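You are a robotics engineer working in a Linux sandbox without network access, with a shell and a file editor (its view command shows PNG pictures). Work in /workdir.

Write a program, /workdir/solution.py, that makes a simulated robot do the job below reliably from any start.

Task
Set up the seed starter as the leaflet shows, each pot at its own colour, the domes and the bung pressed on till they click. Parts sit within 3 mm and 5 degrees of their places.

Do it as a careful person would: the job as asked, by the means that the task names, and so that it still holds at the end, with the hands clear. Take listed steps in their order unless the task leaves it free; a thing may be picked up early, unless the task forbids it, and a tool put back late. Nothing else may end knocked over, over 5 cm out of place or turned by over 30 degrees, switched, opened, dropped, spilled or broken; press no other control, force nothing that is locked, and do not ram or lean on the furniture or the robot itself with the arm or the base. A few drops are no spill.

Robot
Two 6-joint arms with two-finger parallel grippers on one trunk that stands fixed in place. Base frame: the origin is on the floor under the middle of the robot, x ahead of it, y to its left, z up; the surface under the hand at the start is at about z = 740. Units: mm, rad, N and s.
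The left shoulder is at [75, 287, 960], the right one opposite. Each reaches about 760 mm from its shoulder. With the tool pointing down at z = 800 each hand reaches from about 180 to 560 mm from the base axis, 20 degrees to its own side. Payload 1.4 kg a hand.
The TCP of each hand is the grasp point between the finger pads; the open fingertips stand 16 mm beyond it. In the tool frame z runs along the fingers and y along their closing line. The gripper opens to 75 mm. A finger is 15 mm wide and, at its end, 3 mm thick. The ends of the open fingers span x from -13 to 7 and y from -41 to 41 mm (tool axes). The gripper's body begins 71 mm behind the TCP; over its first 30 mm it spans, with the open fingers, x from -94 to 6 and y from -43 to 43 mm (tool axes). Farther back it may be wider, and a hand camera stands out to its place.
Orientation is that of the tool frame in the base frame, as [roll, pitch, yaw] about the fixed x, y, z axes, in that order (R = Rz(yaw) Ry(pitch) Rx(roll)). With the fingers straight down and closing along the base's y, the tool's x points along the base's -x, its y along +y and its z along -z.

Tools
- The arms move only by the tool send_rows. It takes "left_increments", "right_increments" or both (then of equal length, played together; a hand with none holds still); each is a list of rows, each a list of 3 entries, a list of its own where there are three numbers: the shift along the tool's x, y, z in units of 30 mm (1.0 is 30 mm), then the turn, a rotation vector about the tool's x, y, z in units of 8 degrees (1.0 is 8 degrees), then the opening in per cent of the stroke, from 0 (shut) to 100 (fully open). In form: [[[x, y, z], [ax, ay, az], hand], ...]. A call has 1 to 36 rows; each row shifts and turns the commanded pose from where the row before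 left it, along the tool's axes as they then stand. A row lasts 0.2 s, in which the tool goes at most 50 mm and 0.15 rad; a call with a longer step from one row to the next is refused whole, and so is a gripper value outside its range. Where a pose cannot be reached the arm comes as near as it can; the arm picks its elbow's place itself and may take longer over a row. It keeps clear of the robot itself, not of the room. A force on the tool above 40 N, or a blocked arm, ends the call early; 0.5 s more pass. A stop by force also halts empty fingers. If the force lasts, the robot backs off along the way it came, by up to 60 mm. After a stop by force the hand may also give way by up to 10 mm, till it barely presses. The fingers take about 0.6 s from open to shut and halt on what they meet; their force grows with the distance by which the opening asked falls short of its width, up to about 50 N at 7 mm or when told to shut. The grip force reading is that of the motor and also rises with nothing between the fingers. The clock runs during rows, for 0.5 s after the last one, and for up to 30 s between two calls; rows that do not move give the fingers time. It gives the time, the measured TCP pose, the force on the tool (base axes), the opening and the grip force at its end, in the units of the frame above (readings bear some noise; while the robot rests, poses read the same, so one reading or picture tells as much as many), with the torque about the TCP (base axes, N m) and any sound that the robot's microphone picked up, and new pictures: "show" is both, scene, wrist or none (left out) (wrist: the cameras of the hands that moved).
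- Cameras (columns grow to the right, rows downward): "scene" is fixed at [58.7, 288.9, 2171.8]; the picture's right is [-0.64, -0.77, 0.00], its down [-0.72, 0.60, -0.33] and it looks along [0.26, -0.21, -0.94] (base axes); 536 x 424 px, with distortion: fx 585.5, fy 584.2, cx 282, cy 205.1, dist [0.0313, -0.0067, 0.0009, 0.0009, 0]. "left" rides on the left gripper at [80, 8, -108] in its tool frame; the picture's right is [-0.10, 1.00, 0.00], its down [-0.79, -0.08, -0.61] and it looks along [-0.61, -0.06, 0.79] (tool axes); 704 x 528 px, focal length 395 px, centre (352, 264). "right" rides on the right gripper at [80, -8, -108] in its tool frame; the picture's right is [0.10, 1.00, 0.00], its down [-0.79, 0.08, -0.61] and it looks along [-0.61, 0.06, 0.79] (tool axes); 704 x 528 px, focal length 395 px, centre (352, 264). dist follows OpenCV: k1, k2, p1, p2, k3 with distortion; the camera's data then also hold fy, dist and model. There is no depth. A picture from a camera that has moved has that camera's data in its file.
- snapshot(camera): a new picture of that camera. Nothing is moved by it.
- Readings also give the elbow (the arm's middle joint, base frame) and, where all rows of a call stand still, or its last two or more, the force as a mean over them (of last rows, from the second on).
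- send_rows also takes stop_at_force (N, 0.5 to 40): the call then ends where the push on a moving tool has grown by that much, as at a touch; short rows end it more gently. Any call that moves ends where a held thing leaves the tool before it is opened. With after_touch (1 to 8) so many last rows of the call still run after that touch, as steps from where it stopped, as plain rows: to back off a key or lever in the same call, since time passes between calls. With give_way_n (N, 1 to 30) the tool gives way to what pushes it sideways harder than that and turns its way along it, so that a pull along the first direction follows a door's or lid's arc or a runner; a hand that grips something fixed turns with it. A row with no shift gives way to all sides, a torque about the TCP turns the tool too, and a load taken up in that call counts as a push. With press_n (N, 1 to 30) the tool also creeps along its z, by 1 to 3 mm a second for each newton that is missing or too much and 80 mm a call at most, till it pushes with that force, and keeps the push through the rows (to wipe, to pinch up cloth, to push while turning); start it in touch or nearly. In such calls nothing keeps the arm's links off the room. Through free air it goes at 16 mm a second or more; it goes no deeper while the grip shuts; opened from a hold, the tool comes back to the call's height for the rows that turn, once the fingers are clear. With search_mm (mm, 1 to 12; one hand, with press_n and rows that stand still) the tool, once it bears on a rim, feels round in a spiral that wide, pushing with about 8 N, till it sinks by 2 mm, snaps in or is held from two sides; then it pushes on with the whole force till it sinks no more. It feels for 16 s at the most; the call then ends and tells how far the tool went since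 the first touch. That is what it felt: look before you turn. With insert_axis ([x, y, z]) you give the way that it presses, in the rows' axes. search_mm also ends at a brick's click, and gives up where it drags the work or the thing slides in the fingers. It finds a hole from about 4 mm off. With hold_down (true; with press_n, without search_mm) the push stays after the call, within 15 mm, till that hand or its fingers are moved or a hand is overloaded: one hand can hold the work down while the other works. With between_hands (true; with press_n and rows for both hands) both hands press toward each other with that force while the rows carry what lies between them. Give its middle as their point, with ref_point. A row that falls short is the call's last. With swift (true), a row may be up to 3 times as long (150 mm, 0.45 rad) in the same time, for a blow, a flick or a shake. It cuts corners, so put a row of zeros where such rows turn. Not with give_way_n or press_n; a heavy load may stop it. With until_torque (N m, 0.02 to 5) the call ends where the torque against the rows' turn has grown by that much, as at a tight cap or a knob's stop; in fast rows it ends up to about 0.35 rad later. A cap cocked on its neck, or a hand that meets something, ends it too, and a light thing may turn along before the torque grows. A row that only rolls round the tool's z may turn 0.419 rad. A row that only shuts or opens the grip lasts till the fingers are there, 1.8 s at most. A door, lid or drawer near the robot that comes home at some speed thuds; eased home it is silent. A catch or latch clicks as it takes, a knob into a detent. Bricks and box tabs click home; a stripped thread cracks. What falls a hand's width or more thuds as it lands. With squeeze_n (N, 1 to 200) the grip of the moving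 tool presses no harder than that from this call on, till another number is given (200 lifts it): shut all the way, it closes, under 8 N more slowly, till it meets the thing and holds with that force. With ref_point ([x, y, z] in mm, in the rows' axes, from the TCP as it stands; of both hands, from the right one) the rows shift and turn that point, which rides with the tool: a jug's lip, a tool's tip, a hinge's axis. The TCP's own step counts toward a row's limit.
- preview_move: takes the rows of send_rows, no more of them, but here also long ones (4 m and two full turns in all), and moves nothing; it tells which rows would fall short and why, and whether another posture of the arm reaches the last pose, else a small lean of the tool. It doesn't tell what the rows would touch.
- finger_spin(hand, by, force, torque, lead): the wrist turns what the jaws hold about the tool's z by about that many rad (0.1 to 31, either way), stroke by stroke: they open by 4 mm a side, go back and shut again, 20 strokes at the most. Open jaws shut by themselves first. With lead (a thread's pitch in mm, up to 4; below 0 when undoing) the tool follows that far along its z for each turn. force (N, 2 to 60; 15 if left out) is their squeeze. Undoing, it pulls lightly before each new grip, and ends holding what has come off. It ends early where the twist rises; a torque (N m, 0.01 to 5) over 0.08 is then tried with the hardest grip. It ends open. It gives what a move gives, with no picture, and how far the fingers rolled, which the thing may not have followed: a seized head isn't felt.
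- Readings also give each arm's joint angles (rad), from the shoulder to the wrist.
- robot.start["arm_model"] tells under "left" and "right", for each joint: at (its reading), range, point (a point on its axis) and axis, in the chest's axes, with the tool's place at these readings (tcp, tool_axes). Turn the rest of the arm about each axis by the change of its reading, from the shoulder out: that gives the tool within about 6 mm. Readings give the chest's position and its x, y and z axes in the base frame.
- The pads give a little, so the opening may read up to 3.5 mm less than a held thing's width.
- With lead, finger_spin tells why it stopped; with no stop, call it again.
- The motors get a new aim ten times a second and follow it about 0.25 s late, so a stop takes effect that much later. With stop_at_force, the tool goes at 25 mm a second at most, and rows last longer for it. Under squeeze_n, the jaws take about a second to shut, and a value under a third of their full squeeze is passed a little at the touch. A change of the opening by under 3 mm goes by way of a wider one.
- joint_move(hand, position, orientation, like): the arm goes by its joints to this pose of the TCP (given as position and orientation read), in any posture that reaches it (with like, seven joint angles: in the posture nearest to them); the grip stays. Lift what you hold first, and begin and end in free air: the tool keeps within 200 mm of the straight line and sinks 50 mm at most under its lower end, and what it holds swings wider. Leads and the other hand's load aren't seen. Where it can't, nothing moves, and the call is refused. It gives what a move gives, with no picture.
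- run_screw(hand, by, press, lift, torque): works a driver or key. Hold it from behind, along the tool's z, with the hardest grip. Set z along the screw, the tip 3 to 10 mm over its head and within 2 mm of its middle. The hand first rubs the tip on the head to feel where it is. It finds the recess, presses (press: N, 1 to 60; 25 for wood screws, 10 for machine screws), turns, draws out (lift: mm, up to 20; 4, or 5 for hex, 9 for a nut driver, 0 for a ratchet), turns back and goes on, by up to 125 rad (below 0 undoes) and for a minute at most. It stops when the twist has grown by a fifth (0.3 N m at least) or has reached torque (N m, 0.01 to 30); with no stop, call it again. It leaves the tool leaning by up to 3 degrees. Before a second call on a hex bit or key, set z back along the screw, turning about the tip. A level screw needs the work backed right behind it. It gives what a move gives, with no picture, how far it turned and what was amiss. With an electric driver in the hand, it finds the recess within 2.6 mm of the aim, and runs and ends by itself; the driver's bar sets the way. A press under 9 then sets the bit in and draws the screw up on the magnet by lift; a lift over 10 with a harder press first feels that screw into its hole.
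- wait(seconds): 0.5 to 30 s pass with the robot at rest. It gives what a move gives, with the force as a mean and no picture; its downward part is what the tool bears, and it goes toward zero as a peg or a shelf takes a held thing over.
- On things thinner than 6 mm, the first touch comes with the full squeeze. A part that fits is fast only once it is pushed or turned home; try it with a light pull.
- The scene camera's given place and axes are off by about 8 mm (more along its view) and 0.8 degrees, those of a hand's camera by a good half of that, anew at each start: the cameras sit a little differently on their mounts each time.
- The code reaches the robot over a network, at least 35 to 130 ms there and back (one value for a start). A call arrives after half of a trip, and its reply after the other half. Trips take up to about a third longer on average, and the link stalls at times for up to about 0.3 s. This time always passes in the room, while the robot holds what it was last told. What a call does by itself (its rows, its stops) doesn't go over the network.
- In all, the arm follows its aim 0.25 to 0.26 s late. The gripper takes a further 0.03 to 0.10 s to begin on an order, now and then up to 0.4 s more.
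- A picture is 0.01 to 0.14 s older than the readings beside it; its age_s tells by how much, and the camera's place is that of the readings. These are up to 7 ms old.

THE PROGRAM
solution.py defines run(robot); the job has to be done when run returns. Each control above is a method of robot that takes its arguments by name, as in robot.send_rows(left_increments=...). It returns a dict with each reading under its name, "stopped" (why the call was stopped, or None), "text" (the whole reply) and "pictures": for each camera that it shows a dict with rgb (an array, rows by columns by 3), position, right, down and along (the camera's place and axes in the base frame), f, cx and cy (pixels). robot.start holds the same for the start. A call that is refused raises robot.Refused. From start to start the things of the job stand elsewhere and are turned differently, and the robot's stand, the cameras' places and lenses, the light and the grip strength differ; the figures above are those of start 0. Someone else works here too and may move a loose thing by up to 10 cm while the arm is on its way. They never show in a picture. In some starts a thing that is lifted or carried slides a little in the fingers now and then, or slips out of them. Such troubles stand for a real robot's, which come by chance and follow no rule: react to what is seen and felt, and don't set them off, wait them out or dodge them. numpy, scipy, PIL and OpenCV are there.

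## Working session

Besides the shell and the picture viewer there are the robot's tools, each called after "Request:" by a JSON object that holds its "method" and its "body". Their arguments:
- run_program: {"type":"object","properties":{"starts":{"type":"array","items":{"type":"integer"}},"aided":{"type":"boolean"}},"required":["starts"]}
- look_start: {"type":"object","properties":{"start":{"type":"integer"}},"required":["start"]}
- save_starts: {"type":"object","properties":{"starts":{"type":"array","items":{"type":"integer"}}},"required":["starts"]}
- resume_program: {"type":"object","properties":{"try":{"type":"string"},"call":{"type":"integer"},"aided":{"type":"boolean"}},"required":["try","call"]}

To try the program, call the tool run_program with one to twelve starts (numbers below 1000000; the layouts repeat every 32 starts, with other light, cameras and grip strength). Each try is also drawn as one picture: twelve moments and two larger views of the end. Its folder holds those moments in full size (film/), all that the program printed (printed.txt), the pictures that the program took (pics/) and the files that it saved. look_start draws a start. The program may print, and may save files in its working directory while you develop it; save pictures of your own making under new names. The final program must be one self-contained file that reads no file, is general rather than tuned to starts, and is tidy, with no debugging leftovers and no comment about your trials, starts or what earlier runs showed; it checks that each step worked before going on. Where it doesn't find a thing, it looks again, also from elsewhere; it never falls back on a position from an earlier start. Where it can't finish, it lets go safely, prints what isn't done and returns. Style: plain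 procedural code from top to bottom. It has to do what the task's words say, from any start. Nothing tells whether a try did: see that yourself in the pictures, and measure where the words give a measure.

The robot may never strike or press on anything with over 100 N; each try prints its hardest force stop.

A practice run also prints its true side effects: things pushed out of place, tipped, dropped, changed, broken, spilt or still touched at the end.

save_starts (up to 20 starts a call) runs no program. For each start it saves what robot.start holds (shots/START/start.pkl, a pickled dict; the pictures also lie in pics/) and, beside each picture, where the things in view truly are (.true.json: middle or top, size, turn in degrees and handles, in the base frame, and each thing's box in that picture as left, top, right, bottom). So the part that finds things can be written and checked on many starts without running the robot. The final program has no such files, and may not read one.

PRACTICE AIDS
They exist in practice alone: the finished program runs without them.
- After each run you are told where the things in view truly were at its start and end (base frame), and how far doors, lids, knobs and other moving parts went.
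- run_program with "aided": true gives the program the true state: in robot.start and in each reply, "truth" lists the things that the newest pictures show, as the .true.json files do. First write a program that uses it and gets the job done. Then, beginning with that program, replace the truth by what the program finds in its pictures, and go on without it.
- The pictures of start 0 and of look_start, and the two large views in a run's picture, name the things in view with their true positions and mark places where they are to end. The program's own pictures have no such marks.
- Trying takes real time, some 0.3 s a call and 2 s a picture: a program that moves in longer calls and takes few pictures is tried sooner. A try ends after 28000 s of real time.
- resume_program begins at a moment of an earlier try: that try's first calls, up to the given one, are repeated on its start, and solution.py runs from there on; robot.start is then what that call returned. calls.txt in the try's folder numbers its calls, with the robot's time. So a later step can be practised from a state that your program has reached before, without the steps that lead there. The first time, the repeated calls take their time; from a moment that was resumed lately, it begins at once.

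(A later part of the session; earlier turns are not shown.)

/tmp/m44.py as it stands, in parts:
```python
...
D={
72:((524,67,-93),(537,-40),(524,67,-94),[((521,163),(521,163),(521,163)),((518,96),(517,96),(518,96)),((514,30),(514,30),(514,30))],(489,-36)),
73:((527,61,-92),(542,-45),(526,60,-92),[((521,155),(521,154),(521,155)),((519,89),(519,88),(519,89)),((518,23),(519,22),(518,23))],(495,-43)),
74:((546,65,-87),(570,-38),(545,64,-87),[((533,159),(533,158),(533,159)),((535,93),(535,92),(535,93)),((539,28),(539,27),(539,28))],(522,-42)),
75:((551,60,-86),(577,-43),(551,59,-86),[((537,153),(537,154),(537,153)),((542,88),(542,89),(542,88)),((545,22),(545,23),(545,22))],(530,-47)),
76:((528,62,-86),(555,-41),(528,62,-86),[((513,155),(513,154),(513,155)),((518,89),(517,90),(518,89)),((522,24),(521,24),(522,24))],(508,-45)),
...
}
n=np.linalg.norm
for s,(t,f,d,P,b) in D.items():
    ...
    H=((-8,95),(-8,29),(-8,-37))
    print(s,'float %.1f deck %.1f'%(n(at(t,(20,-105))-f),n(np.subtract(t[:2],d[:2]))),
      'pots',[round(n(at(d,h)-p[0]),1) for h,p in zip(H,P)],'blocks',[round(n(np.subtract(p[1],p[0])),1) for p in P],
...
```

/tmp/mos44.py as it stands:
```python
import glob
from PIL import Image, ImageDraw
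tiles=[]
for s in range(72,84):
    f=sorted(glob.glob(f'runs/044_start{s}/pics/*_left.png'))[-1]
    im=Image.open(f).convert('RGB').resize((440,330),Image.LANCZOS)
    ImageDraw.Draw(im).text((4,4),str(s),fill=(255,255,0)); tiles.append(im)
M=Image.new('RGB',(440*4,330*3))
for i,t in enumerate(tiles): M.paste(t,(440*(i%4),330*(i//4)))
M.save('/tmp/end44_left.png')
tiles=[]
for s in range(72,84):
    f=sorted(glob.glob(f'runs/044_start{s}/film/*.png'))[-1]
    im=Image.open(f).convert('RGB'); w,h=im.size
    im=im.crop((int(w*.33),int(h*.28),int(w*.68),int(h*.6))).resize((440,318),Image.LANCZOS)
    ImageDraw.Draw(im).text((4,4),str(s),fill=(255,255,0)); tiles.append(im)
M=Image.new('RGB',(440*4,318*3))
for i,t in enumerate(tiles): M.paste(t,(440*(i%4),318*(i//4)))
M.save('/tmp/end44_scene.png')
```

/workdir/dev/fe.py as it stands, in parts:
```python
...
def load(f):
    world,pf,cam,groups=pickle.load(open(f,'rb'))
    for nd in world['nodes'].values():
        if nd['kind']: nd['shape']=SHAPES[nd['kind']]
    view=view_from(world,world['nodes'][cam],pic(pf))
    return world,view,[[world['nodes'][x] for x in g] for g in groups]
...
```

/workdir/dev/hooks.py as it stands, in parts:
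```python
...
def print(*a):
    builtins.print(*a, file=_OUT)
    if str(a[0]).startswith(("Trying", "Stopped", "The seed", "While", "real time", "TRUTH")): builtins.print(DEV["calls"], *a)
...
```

```bash
cd /workdir && cat > /tmp/m45.py <<'EOF'
import numpy as np
exec(open('/tmp/m44.py').read().split("n=np.linalg.norm")[0])
D.update({
84:((548,59,-89),(569,-46),(547,58,-89),[((538,154),(538,153)),((540,87),(540,86)),((540,22),(541,21))],(521,-47)),
85:((552,67,-88),(576,-38),(552,66,-88),[((541,160),(539,159)),((542,94),(542,96)),((546,29),(546,29))],(528,-39)),
86:((528,58,-87),(555,-46),(528,57,-87),[((514,152),(515,153)),((517,85),(518,84)),((521,19),(521,19))],(506,-50)),
87:((531,53,-94),(545,-53),(531,54,-94),[((530,149),(531,149)),((525,84),(526,84)),((521,18),(520,19))],(496,-49)),
88:((533,66,-93),(548,-40),(532,66,-93),[((527,161),(526,162)),((524,96),(523,95)),((522,30),(522,30))],(498,-37)),
89:((534,52,-91),(553,-54),(535,51,-91),[((528,146),(527,146)),((526,80),(526,80)),((526,14),(525,15))],(505,-54)),
90:((521,52,-89),(542,-52),(520,52,-89),[((510,147),(509,147)),((512,81),(512,80)),((513,15),(514,15))],(493,-53)),
91:((525,52,-90),(545,-53),(525,51,-90),[((518,146),(518,146)),((518,81),(518,80)),((517,15),(517,16))],(497,-54)),
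92:((521,53,-92),(538,-53),(522,52,-92),[((517,148),(517,148)),((515,82),(516,83)),((513,15),(512,15))],(491,-52)),
93:((547,60,-91),(564,-45),(546,60,-91),[((541,155),(541,155)),((539,88),(538,88)),((537,23),(536,24))],(516,-45)),
94:((549,59,-96),(559,-48),(550,59,-96),[((551,154),(551,155)),((545,88),(544,89)),((538,23),(538,24))],(511,-43)),
95:((532,62,-84),(561,-40),(531,63,-84),[((514,158),(515,158)),((521,92),(520,91)),((526,26),(526,25))],(514,-44)),
})
n=np.linalg.norm; r=lambda v:' '.join('%.1f'%x for x in v)
for s,(t,f,d,P,b) in D.items():
    if s<84: continue
    def at(o,h):
        a=np.radians(o[2]+90); return np.array(o[:2])+np.array([[np.cos(a),-np.sin(a)],[np.sin(a),np.cos(a)]])@h
    H=((-8,95),(-8,29),(-8,-37))
    print(s,'float %.1f deck %.1f'%(n(at(t,(20,-105))-f),n(np.subtract(t[:2],d[:2]))),
      '| pots',r(n(at(d,h)-p[0]) for h,p in zip(H,P)),'| blocks',r(n(np.subtract(p[1],p[0])) for p in P),'| bung %.1f'%n(at(d,(-28,-105))-b),
      '|| vs trough: pots',r(n(at(t,h)-p[0]) for h,p in zip(H,P)),'blocks',r(n(at(t,h)-p[1]) for h,p in zip(H,P)))
EOF
python3 /tmp/m45.py; python3 dev/ends.py runs/035_start* runs/036_start* runs/043_start*
```

```text
84 float 0.9 deck 1.4 | pots 1.3 1.5 1.2 | blocks 1.0 1.0 1.4 | bung 0.5 || vs trough: pots 0.4 1.0 0.7 blocks 0.9 1.9 0.9
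85 float 0.8 deck 1.0 | pots 0.7 1.2 0.7 | blocks 2.2 2.0 0.0 | bung 1.0 || vs trough: pots 1.7 2.0 1.0 blocks 3.2 1.0 1.0
86 float 1.5 deck 1.0 | pots 1.2 1.6 1.1 | blocks 1.4 1.4 0.0 | bung 0.8 || vs trough: pots 1.1 2.1 1.9 blocks 0.6 2.6 1.9
87 float 1.4 deck 1.0 | pots 0.5 0.5 0.7 | blocks 1.0 1.0 1.4 | bung 0.3 || vs trough: pots 0.8 1.5 1.5 blocks 1.5 1.8 2.4
88 float 0.5 deck 1.0 | pots 2.0 1.7 0.5 | blocks 1.4 1.4 0.0 | bung 0.7 || vs trough: pots 3.0 2.6 1.2 blocks 4.0 3.5 1.2
89 float 1.1 deck 1.4 | pots 0.7 1.5 0.4 | blocks 1.0 0.0 1.4 | bung 0.5 || vs trough: pots 1.2 1.2 1.3 blocks 1.3 1.2 0.4
90 float 1.0 deck 1.0 | pots 0.4 0.5 0.4 | blocks 1.0 1.0 1.0 | bung 1.0 || vs trough: pots 1.4 0.5 0.7 blocks 2.3 1.0 0.4
91 float 0.0 deck 1.0 | pots 1.0 1.4 1.0 | blocks 0.0 1.0 1.0 | bung 0.0 || vs trough: pots 1.4 1.0 0.0 blocks 1.4 1.4 1.0
92 float 0.8 deck 1.4 | pots 0.8 0.7 0.4 | blocks 0.0 1.4 1.0 | bung 0.6 || vs trough: pots 0.7 1.0 1.8 blocks 0.7 2.1 1.3
93 float 1.2 deck 1.0 | pots 1.3 1.2 0.4 | blocks 0.0 1.0 1.4 | bung 0.5 || vs trough: pots 0.4 1.2 1.4 blocks 0.4 1.9 2.5
94 float 1.2 deck 1.0 | pots 1.0 0.7 0.2 | blocks 1.0 1.4 1.0 | bung 0.5 || vs trough: pots 0.3 1.1 0.8 blocks 0.7 0.3 1.3
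95 float 1.9 deck 1.4 | pots 1.6 1.4 1.1 | blocks 1.0 1.4 1.0 | bung 0.4 || vs trough: pots 2.4 2.0 2.5 blocks 2.5 1.4 2.0
pot-hole 108 [1.3 2.4] [2.6 2.6 2.6 2.8 2.8 2.9 2.9 3. ]
block-pot 108 [1.  1.4] [1.4 2.  2.  2.  2.  2.  2.  2.2]
block-hole 108 [1.6 2.6] [2.7 2.7 2.7 2.7 2.9 3.  3.2 3.3]
block tilt 108 [0. 0.] [0 0 0 0 0 0 0 0]
pot tilt 108 [0. 0.] [0 0 0 0 0 0 0 0]
float tilt 36 [0. 0.] [0 0 0 0 0 0 0 0]
deck tilt 36 [0. 0.] [0 0 0 0 0 0 0 0]
dome tilt 108 [0. 0.] [0 0 0 0 0 0 0 0]
deck-trough 36 [1.  1.4] [1.4 1.4 1.4 1.4 1.4 1.4 1.4 1.4]
deck [ 0.1 -0.4] [0.7 0.7]
float [-0.3 -0. ] [0.8 0.6]
purple [-0.1 -0.1] [0.8 0.7]
block purple [-0.1  0.2] [0.7 0.9]
block-hole purple [-0.1 -0.4] [1.2 1.1]
orange [ 0.  -0.1] [0.8 0.6]
block orange [-0.2  0.1] [0.8 0.7]
block-hole orange [-0.  -0.5] [1.4 1.2]
blue [0.3 0. ] [0.9 0.6]
block blue [-0.1 -0.2] [0.9 0.8]
block-hole blue [ 0.3 -0.6] [1.2 1.2]
```

```bash
cd /workdir && python3 - <<'EOF'
import pickle,glob,json
log=pickle.load(open('runs/043_start60/log.pkl','rb'))
for nm,k,r in log[::-1]:
    if r.get('truth'):
        for t in r['truth']: print(t)
        break
f=sorted(glob.glob('shots/0/pics/*scene*.true.json')+glob.glob('shots/0/*scene*.true.json'))
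print(f)
if f: print(open(f[0]).read()[:1800])
EOF
cat dev/trace.py | head -150
```

```text
{'name': 'seed starter trough', 'centre': [521.0, 53.0, 768.0], 'size': [276.0, 126.0, 56.0], 'yaw': -92.0, 'tilt': 0, 'foot_top_z': [740.0, 796.0]}
{'name': 'water level float', 'centre': [539.0, -53.0, 787.0], 'size': [25.0, 25.0, 78.0], 'yaw': -80.0, 'tilt': 0, 'foot_top_z': [748.0, 826.0]}
{'name': 'seed starter deck', 'centre': [522.0, 52.0, 802.0], 'size': [262.0, 112.0, 28.0], 'yaw': -92.0, 'tilt': 0, 'foot_top_z': [788.0, 816.0]}
{'name': 'purple starter pot', 'centre': [516.0, 147.0, 788.0], 'size': [57.0, 57.0, 48.0], 'yaw': -136.0, 'tilt': 0, 'foot_top_z': [764.0, 812.0]}
{'name': 'compost block', 'centre': [516.0, 148.0, 802.0], 'size': [41.0, 41.0, 68.0], 'yaw': -62.0, 'tilt': 0, 'foot_top_z': [768.0, 836.0]}
{'name': 'orange starter pot', 'centre': [514.0, 80.0, 788.0], 'size': [57.0, 57.0, 48.0], 'yaw': -150.0, 'tilt': 0, 'foot_top_z': [764.0, 812.0]}
{'name': 'compost block', 'centre': [513.0, 80.0, 802.0], 'size': [41.0, 41.0, 68.0], 'yaw': -24.0, 'tilt': 0, 'foot_top_z': [768.0, 836.0]}
{'name': 'blue starter pot', 'centre': [512.0, 15.0, 788.0], 'size': [57.0, 57.0, 48.0], 'yaw': -132.0, 'tilt': 0, 'foot_top_z': [764.0, 812.0]}
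{'name': 'compost block', 'centre': [513.0, 15.0, 802.0], 'size': [41.0, 41.0, 68.0], 'yaw': 58.0, 'tilt': 0, 'foot_top_z': [768.0, 836.0]}
{'name': 'seedling dome', 'centre': [516.0, 147.0, 830.0], 'size': [56.0, 56.0, 64.0], 'yaw': -62.0, 'tilt': 0, 'foot_top_z': [798.0, 862.0]}
{'name': 'seedling dome', 'centre': [514.0, 80.0, 830.0], 'size': [56.0, 56.0, 64.0], 'yaw': -56.0, 'tilt': 0, 'foot_top_z': [798.0, 862.0]}
{'name': 'seedling dome', 'centre': [512.0, 15.0, 830.0], 'size': [56.0, 56.0, 64.0], 'yaw': -48.0, 'tilt': 0, 'foot_top_z': [798.0, 862.0]}
{'name': 'filler bung', 'centre': [491.0, -52.0, 799.0], 'size': [31.0, 31.0, 26.0], 'yaw': -43.0, 'tilt': 0, 'foot_top_z': [786.0, 812.0]}
{'name': 'orange t-shirt', 'centre': [271.0, 611.0, 751.0], 'corners': [[159.0, 513.0, 750.0], [383.0, 506.0, 749.0], [383.0, 712.0, 747.0], [161.0, 705.0, 754.0]], 'top_z': 772.0, 'own_corners': [[390.0, 635.0, 753.0], [388.0, 570.0, 749.0], [302.0, 541.0, 749.0], [303.0, 684.0, 751.0]], 'lies_open': 0.27, 'neck': [396.0, 614.0, 748.0]}
{'name': 'seed pot board', 'centre': [538.0, 369.0, 744.0], 'size': [280.0, 240.0, 8.0], 'yaw': -94.0, 'tilt': 0, 'foot_top_z': [740.0, 748.0]}
{'name': 'seed dome board', 'centre': [535.0, -230.0, 747.0], 'size': [250.0, 260.0, 14.0], 'yaw': -90.0, 'tilt': 0, 'foot_top_z': [740.0, 754.0]}
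['shots/0/pics/000_scene.true.json']
{"time_s": 0.0, "things": [{"name": "seed starter trough", "centre": [559.0, 57.0, 768.0], "size": [276.0, 126.0, 56.0], "yaw": -94.0, "tilt": 0, "foot_top_z": [740.0, 796.0], "box": [161, 136, 274, 238]}, {"name": "water level float", "centre": [440.0, -189.0, 787.0], "size": [25.0, 25.0, 78.0], "yaw": -92.0, "tilt": 0, "foot_top_z": [748.0, 826.0], "box": [317, 152, 327, 169]}, {"name": "seed starter deck", "centre": [561.0, 360.0, 762.0], "size": [262.0, 112.0, 28.0], "yaw": -89.0, "tilt": 0, "foot_top_z": [748.0, 776.0], "box": [69, 213, 181, 314]}, {"name": "purple starter pot", "centre": [438.0, 268.0, 772.0], "size": [57.0, 57.0, 48.0], "yaw": -89.0, "tilt": 0, "foot_top_z": [748.0, 796.0], "box": [171, 261, 195, 285]}, {"name": "compost block", "centre": [526.0, -151.0, 782.0], "size": [41.0, 41.0, 68.0], "yaw": -92.0, "tilt": 0, "foot_top_z": [748.0, 816.0], "box": [283, 135, 299, 157]}, {"name": "orange starter pot", "centre": [436.0, 448.0, 772.0], "size": [57.0, 57.0, 48.0], "yaw": -89.0, "tilt": 0, "foot_top_z": [748.0, 796.0], "box": [110, 310, 136, 335]}, {"name": "compost block", "centre": [524.0, -236.0, 782.0], "size": [41.0, 41.0, 68.0], "yaw": -42.0, "tilt": 0, "foot_top_z": [748.0, 816.0], "box": [308, 116, 324, 138]}, {"name": "blue starter pot", "centre": [437.0, 358.0, 772.0], "size": [57.0, 57.0, 48.0], "yaw": -89.0, "tilt": 0, "foot_top_z": [748.0, 796.0], "box": [141, 286, 166, 309]}, {"name": "compost block", "centre": [521.0, -321.0, 782.0], "size": [41.0, 41.0, 68.0], "yaw": 8.0, "tilt": 0, "foot_top_z": [748.0, 816.0], "box": [332, 99, 348, 120]}, {"name": "seedling dome", "centre": [614.0, -154.0, 780.0], "size": [56.0, 56.0, 64.0], "yaw": -92.0, "tilt": 0, "foot_top_z": [748.0, 812.0], "box": [258, 111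, 280, 137]}, {"name": "seedling dom


def state(world, hand):
    r = world["reply"]; n = hand["name"]
    return f"F {r[n+'_force']} open {r[n+'_opening']} gf {r[n+'_grip_force']} elb {hand['angles'][2]:.2f}"
def _tw(t): return f"{t[:3]} {np.degrees(t[3:])}"
_ease, _move, _press, _choose, _set_grip, _fit_part, _look_at_held, _seat_miss, _run, _survey, _insert, _find_in = ease, move, press, choose_grip, set_grip, fit_part, look_at_held, seat_miss, run, survey, insert, find_in
_send_angles = send_angles
def lags(hand): return solve_angles(hand["arm"], read_tool, hand["aim"], hand["angles"], slack=0.2)[0] - hand["angles"]
def send_angles(world, hand, path, **k):
    DEV["path"] = path; return _send_angles(world, hand, path, **k)
def ease(world, hand, thing, target, weights):
    q = hand["angles"].copy(); b = twist_between(target, thing["pose"]); DEV["path"] = None; w = friction(hand); l0 = lags(hand); _ease(world, hand, thing, target, weights)
    if DEV["path"] is None: return
    DEV.setdefault("eases", []).append(dict(hand=hand["name"], thing=thing["name"], q0=q, q1=hand["angles"].copy(), path=np.array(DEV["path"]), w=w, l0=l0, l1=lags(hand), J=hand["model"][1], before=b, after=twist_between(target, thing["pose"]), by=sys._getframe(1).f_code.co_name))
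    print(f" {DEV['calls']} ease {thing['name']} {b[:3]} -> {_tw(twist_between(target, thing['pose']))} {''.join('+' if d > .0015 else '-' if d < -.0015 else '.' for d in hand['angles'] - q)} F {world['reply'][hand['name']+'_force']}")
def move(world, hand, targets, *a, **k):
    r = _move(world, hand, targets, *a, **k)
    print(f" {DEV['calls']} move {hand['name']} {targets[-1][:3,3].round()} err {_tw(twist_between(targets[-1], hand['pose']))} elb {hand['angles'][2]:.2f}"); return r
def press(world, hand, point, a, b):
    r = _press(world, hand, point, a, b); print(f" {DEV['calls']} press {b} z {hand['pose'][2,3]:.1f}", state(world, hand)); return r
def choose_grip(world, hand, part, seat):
    t = time.time(); r = _choose(world, hand, part, seat); print(f" grip {part['name']} {hand['name']} lean {r[0]} yaw {r[1]:.2f} {time.time()-t:.1f}s"); return r
def set_grip(world, hand, opening, **k):
    z = hand["pose"][2, 3]; r = _set_grip(world, hand, opening, **k); print(f" {DEV['calls']} set_grip {opening}", state(world, hand), f"dz {hand['pose'][2, 3] - z:.1f}"); return r
def look_at_held(world, hand, part, cameras):
    before = part["local"].copy(); _look_at_held(world, hand, part, cameras); d = inv(before) @ part["local"]; s = GRIPS[part['kind']]["spot"]
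    m = carry(d, s) - s; a = np.degrees(turn_of(d[:3,:3]))
    print(f"  held {part['name']} change {m} {a} open {hand['opening']} share {part['share']:.2f}", "SLID" if norm(m) > 2.5 or norm(a) > 4 else "")
def seat_miss(part, holder, spot):
    r = _seat_miss(part, holder, spot); print(f"  seat miss {r:.1f}", part["name"], rel(part, holder["pose"] @ pose(spot)), f"{part['support']:.2f}/{part['seen']:.0f}"); compare(DEV["world"], [part, holder]); return r
def find_in(world, view, part):
    t = time.time(); b = part["pose"][:3, 3], part["lost"], round(part["support"], 2), round(part["seen"]), round(part["share"], 2); _find_in(world, view, part)
    print(f"  find_in {part['name']} {time.time()-t:.1f}s", *b, "->", part["pose"][:3, 3], part["lost"], f"{part['support']:.2f} share {part['share']:.2f}", "FOUND" if norm(b[0] - part["pose"][:3, 3]) > 0.01 else "")
def survey(world):
    DEV["world"] = world; _survey(world); compare(world)
def insert(world, hand, part, holder, spot):
    save_world(world, "held%d" % DEV["calls"]); _insert(world, hand, part, holder, spot)
def fit_part(world, kind, holder, spot):
    DEV["world"] = world; print("=====", kind, "on", holder["name"]); save_world(world, "at%d" % DEV["calls"]); _fit_part(world, kind, holder, spot)
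def run(robot):
    try: _run(Spy(robot))
    finally: dump_log(); print("real time %.0f" % (time.time() - DEV["t0"]))
_reset_aim = reset_aim
def reset_aim(world, hand):
    l = lags(hand) * 1000 if "aim" in hand else ""; _reset_aim(world, hand); print(f" {DEV['calls']} reset {hand['name']}", l)
_lower, _feel_round = lower, feel_round
def lower(world, hand, point, depth):
    q = hand["angles"].copy(); p = point.copy(); _lower(world, hand, point, depth)
    print(f" {DEV['calls']} lower {depth:.1f} moved {held_by(world, hand)['pose'][:3,3] - p} dq {(hand['angles'] - q) * 1000} F {world['reply'][hand['name']+'_force']}")
def feel_round(world, hand, point, centre, radius):
    p = point.copy(); _feel_round(world, hand, point, centre, radius)
    print(f" {DEV['calls']} feel {radius} {p - centre} -> {held_by(world, hand)['pose'][:3,3] - centre} F {world['reply'][hand['name']+'_force']}")
```

```bash
cd /workdir && sed -e 's/range(72,84)/range(84,96)/g; s/044_/045_/g; s/end44/end45/g' /tmp/mos44.py > /tmp/mos45.py && python3 /tmp/mos45.py && md5sum solution.py runs/045_start95/solution.py && cat runs/04[45]_start*/printed.txt | sort | uniq -c; grep -l "Trying" runs/04[45]_start*/printed.txt | wc -l
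```

```text
9e714088c5bf3f263c71975d75ed41ca  solution.py
9e714088c5bf3f263c71975d75ed41ca  runs/045_start95/solution.py
     24 The seed starter is set up.
      2 Trying again: the block is not down in its seat.
      1 Trying again: the block is not where it was.
      1 Trying again: the blue is not where it was.
      2 Trying again: the bung is not where it was.
      2 Trying again: the deck is not where it was.
      1 Trying again: the dome is not where it was.
      1 Trying again: the purple is not where it was.
9
```

View /tmp/end45_scene.png

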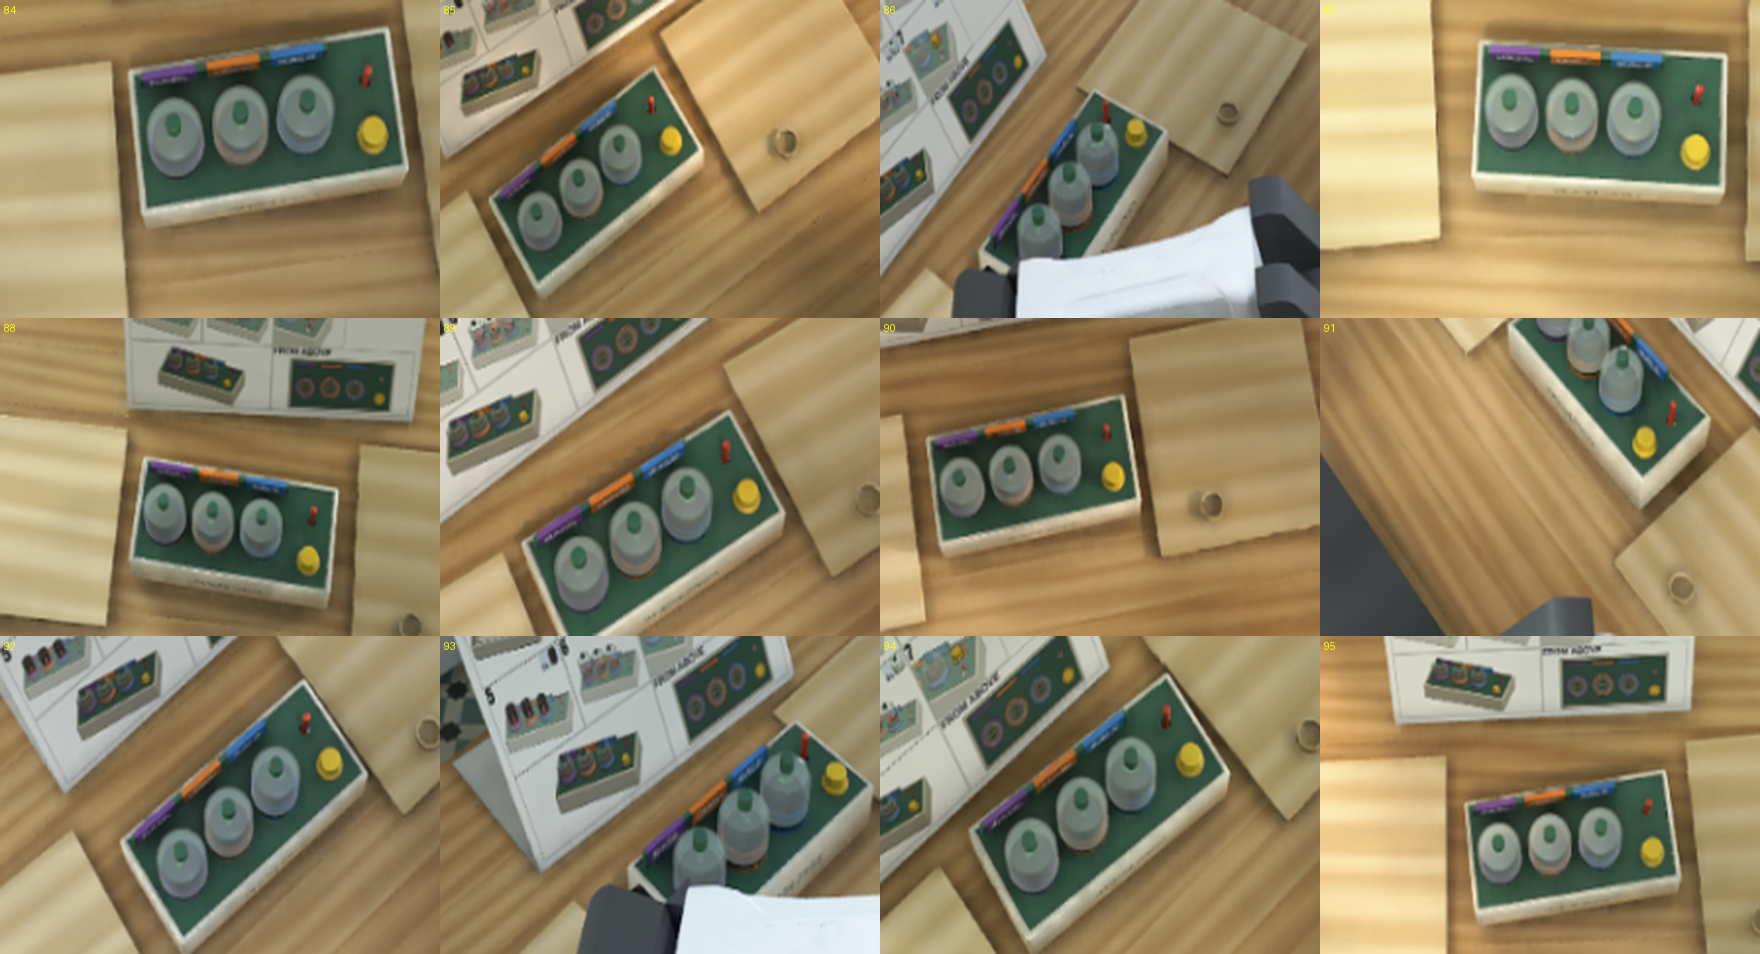

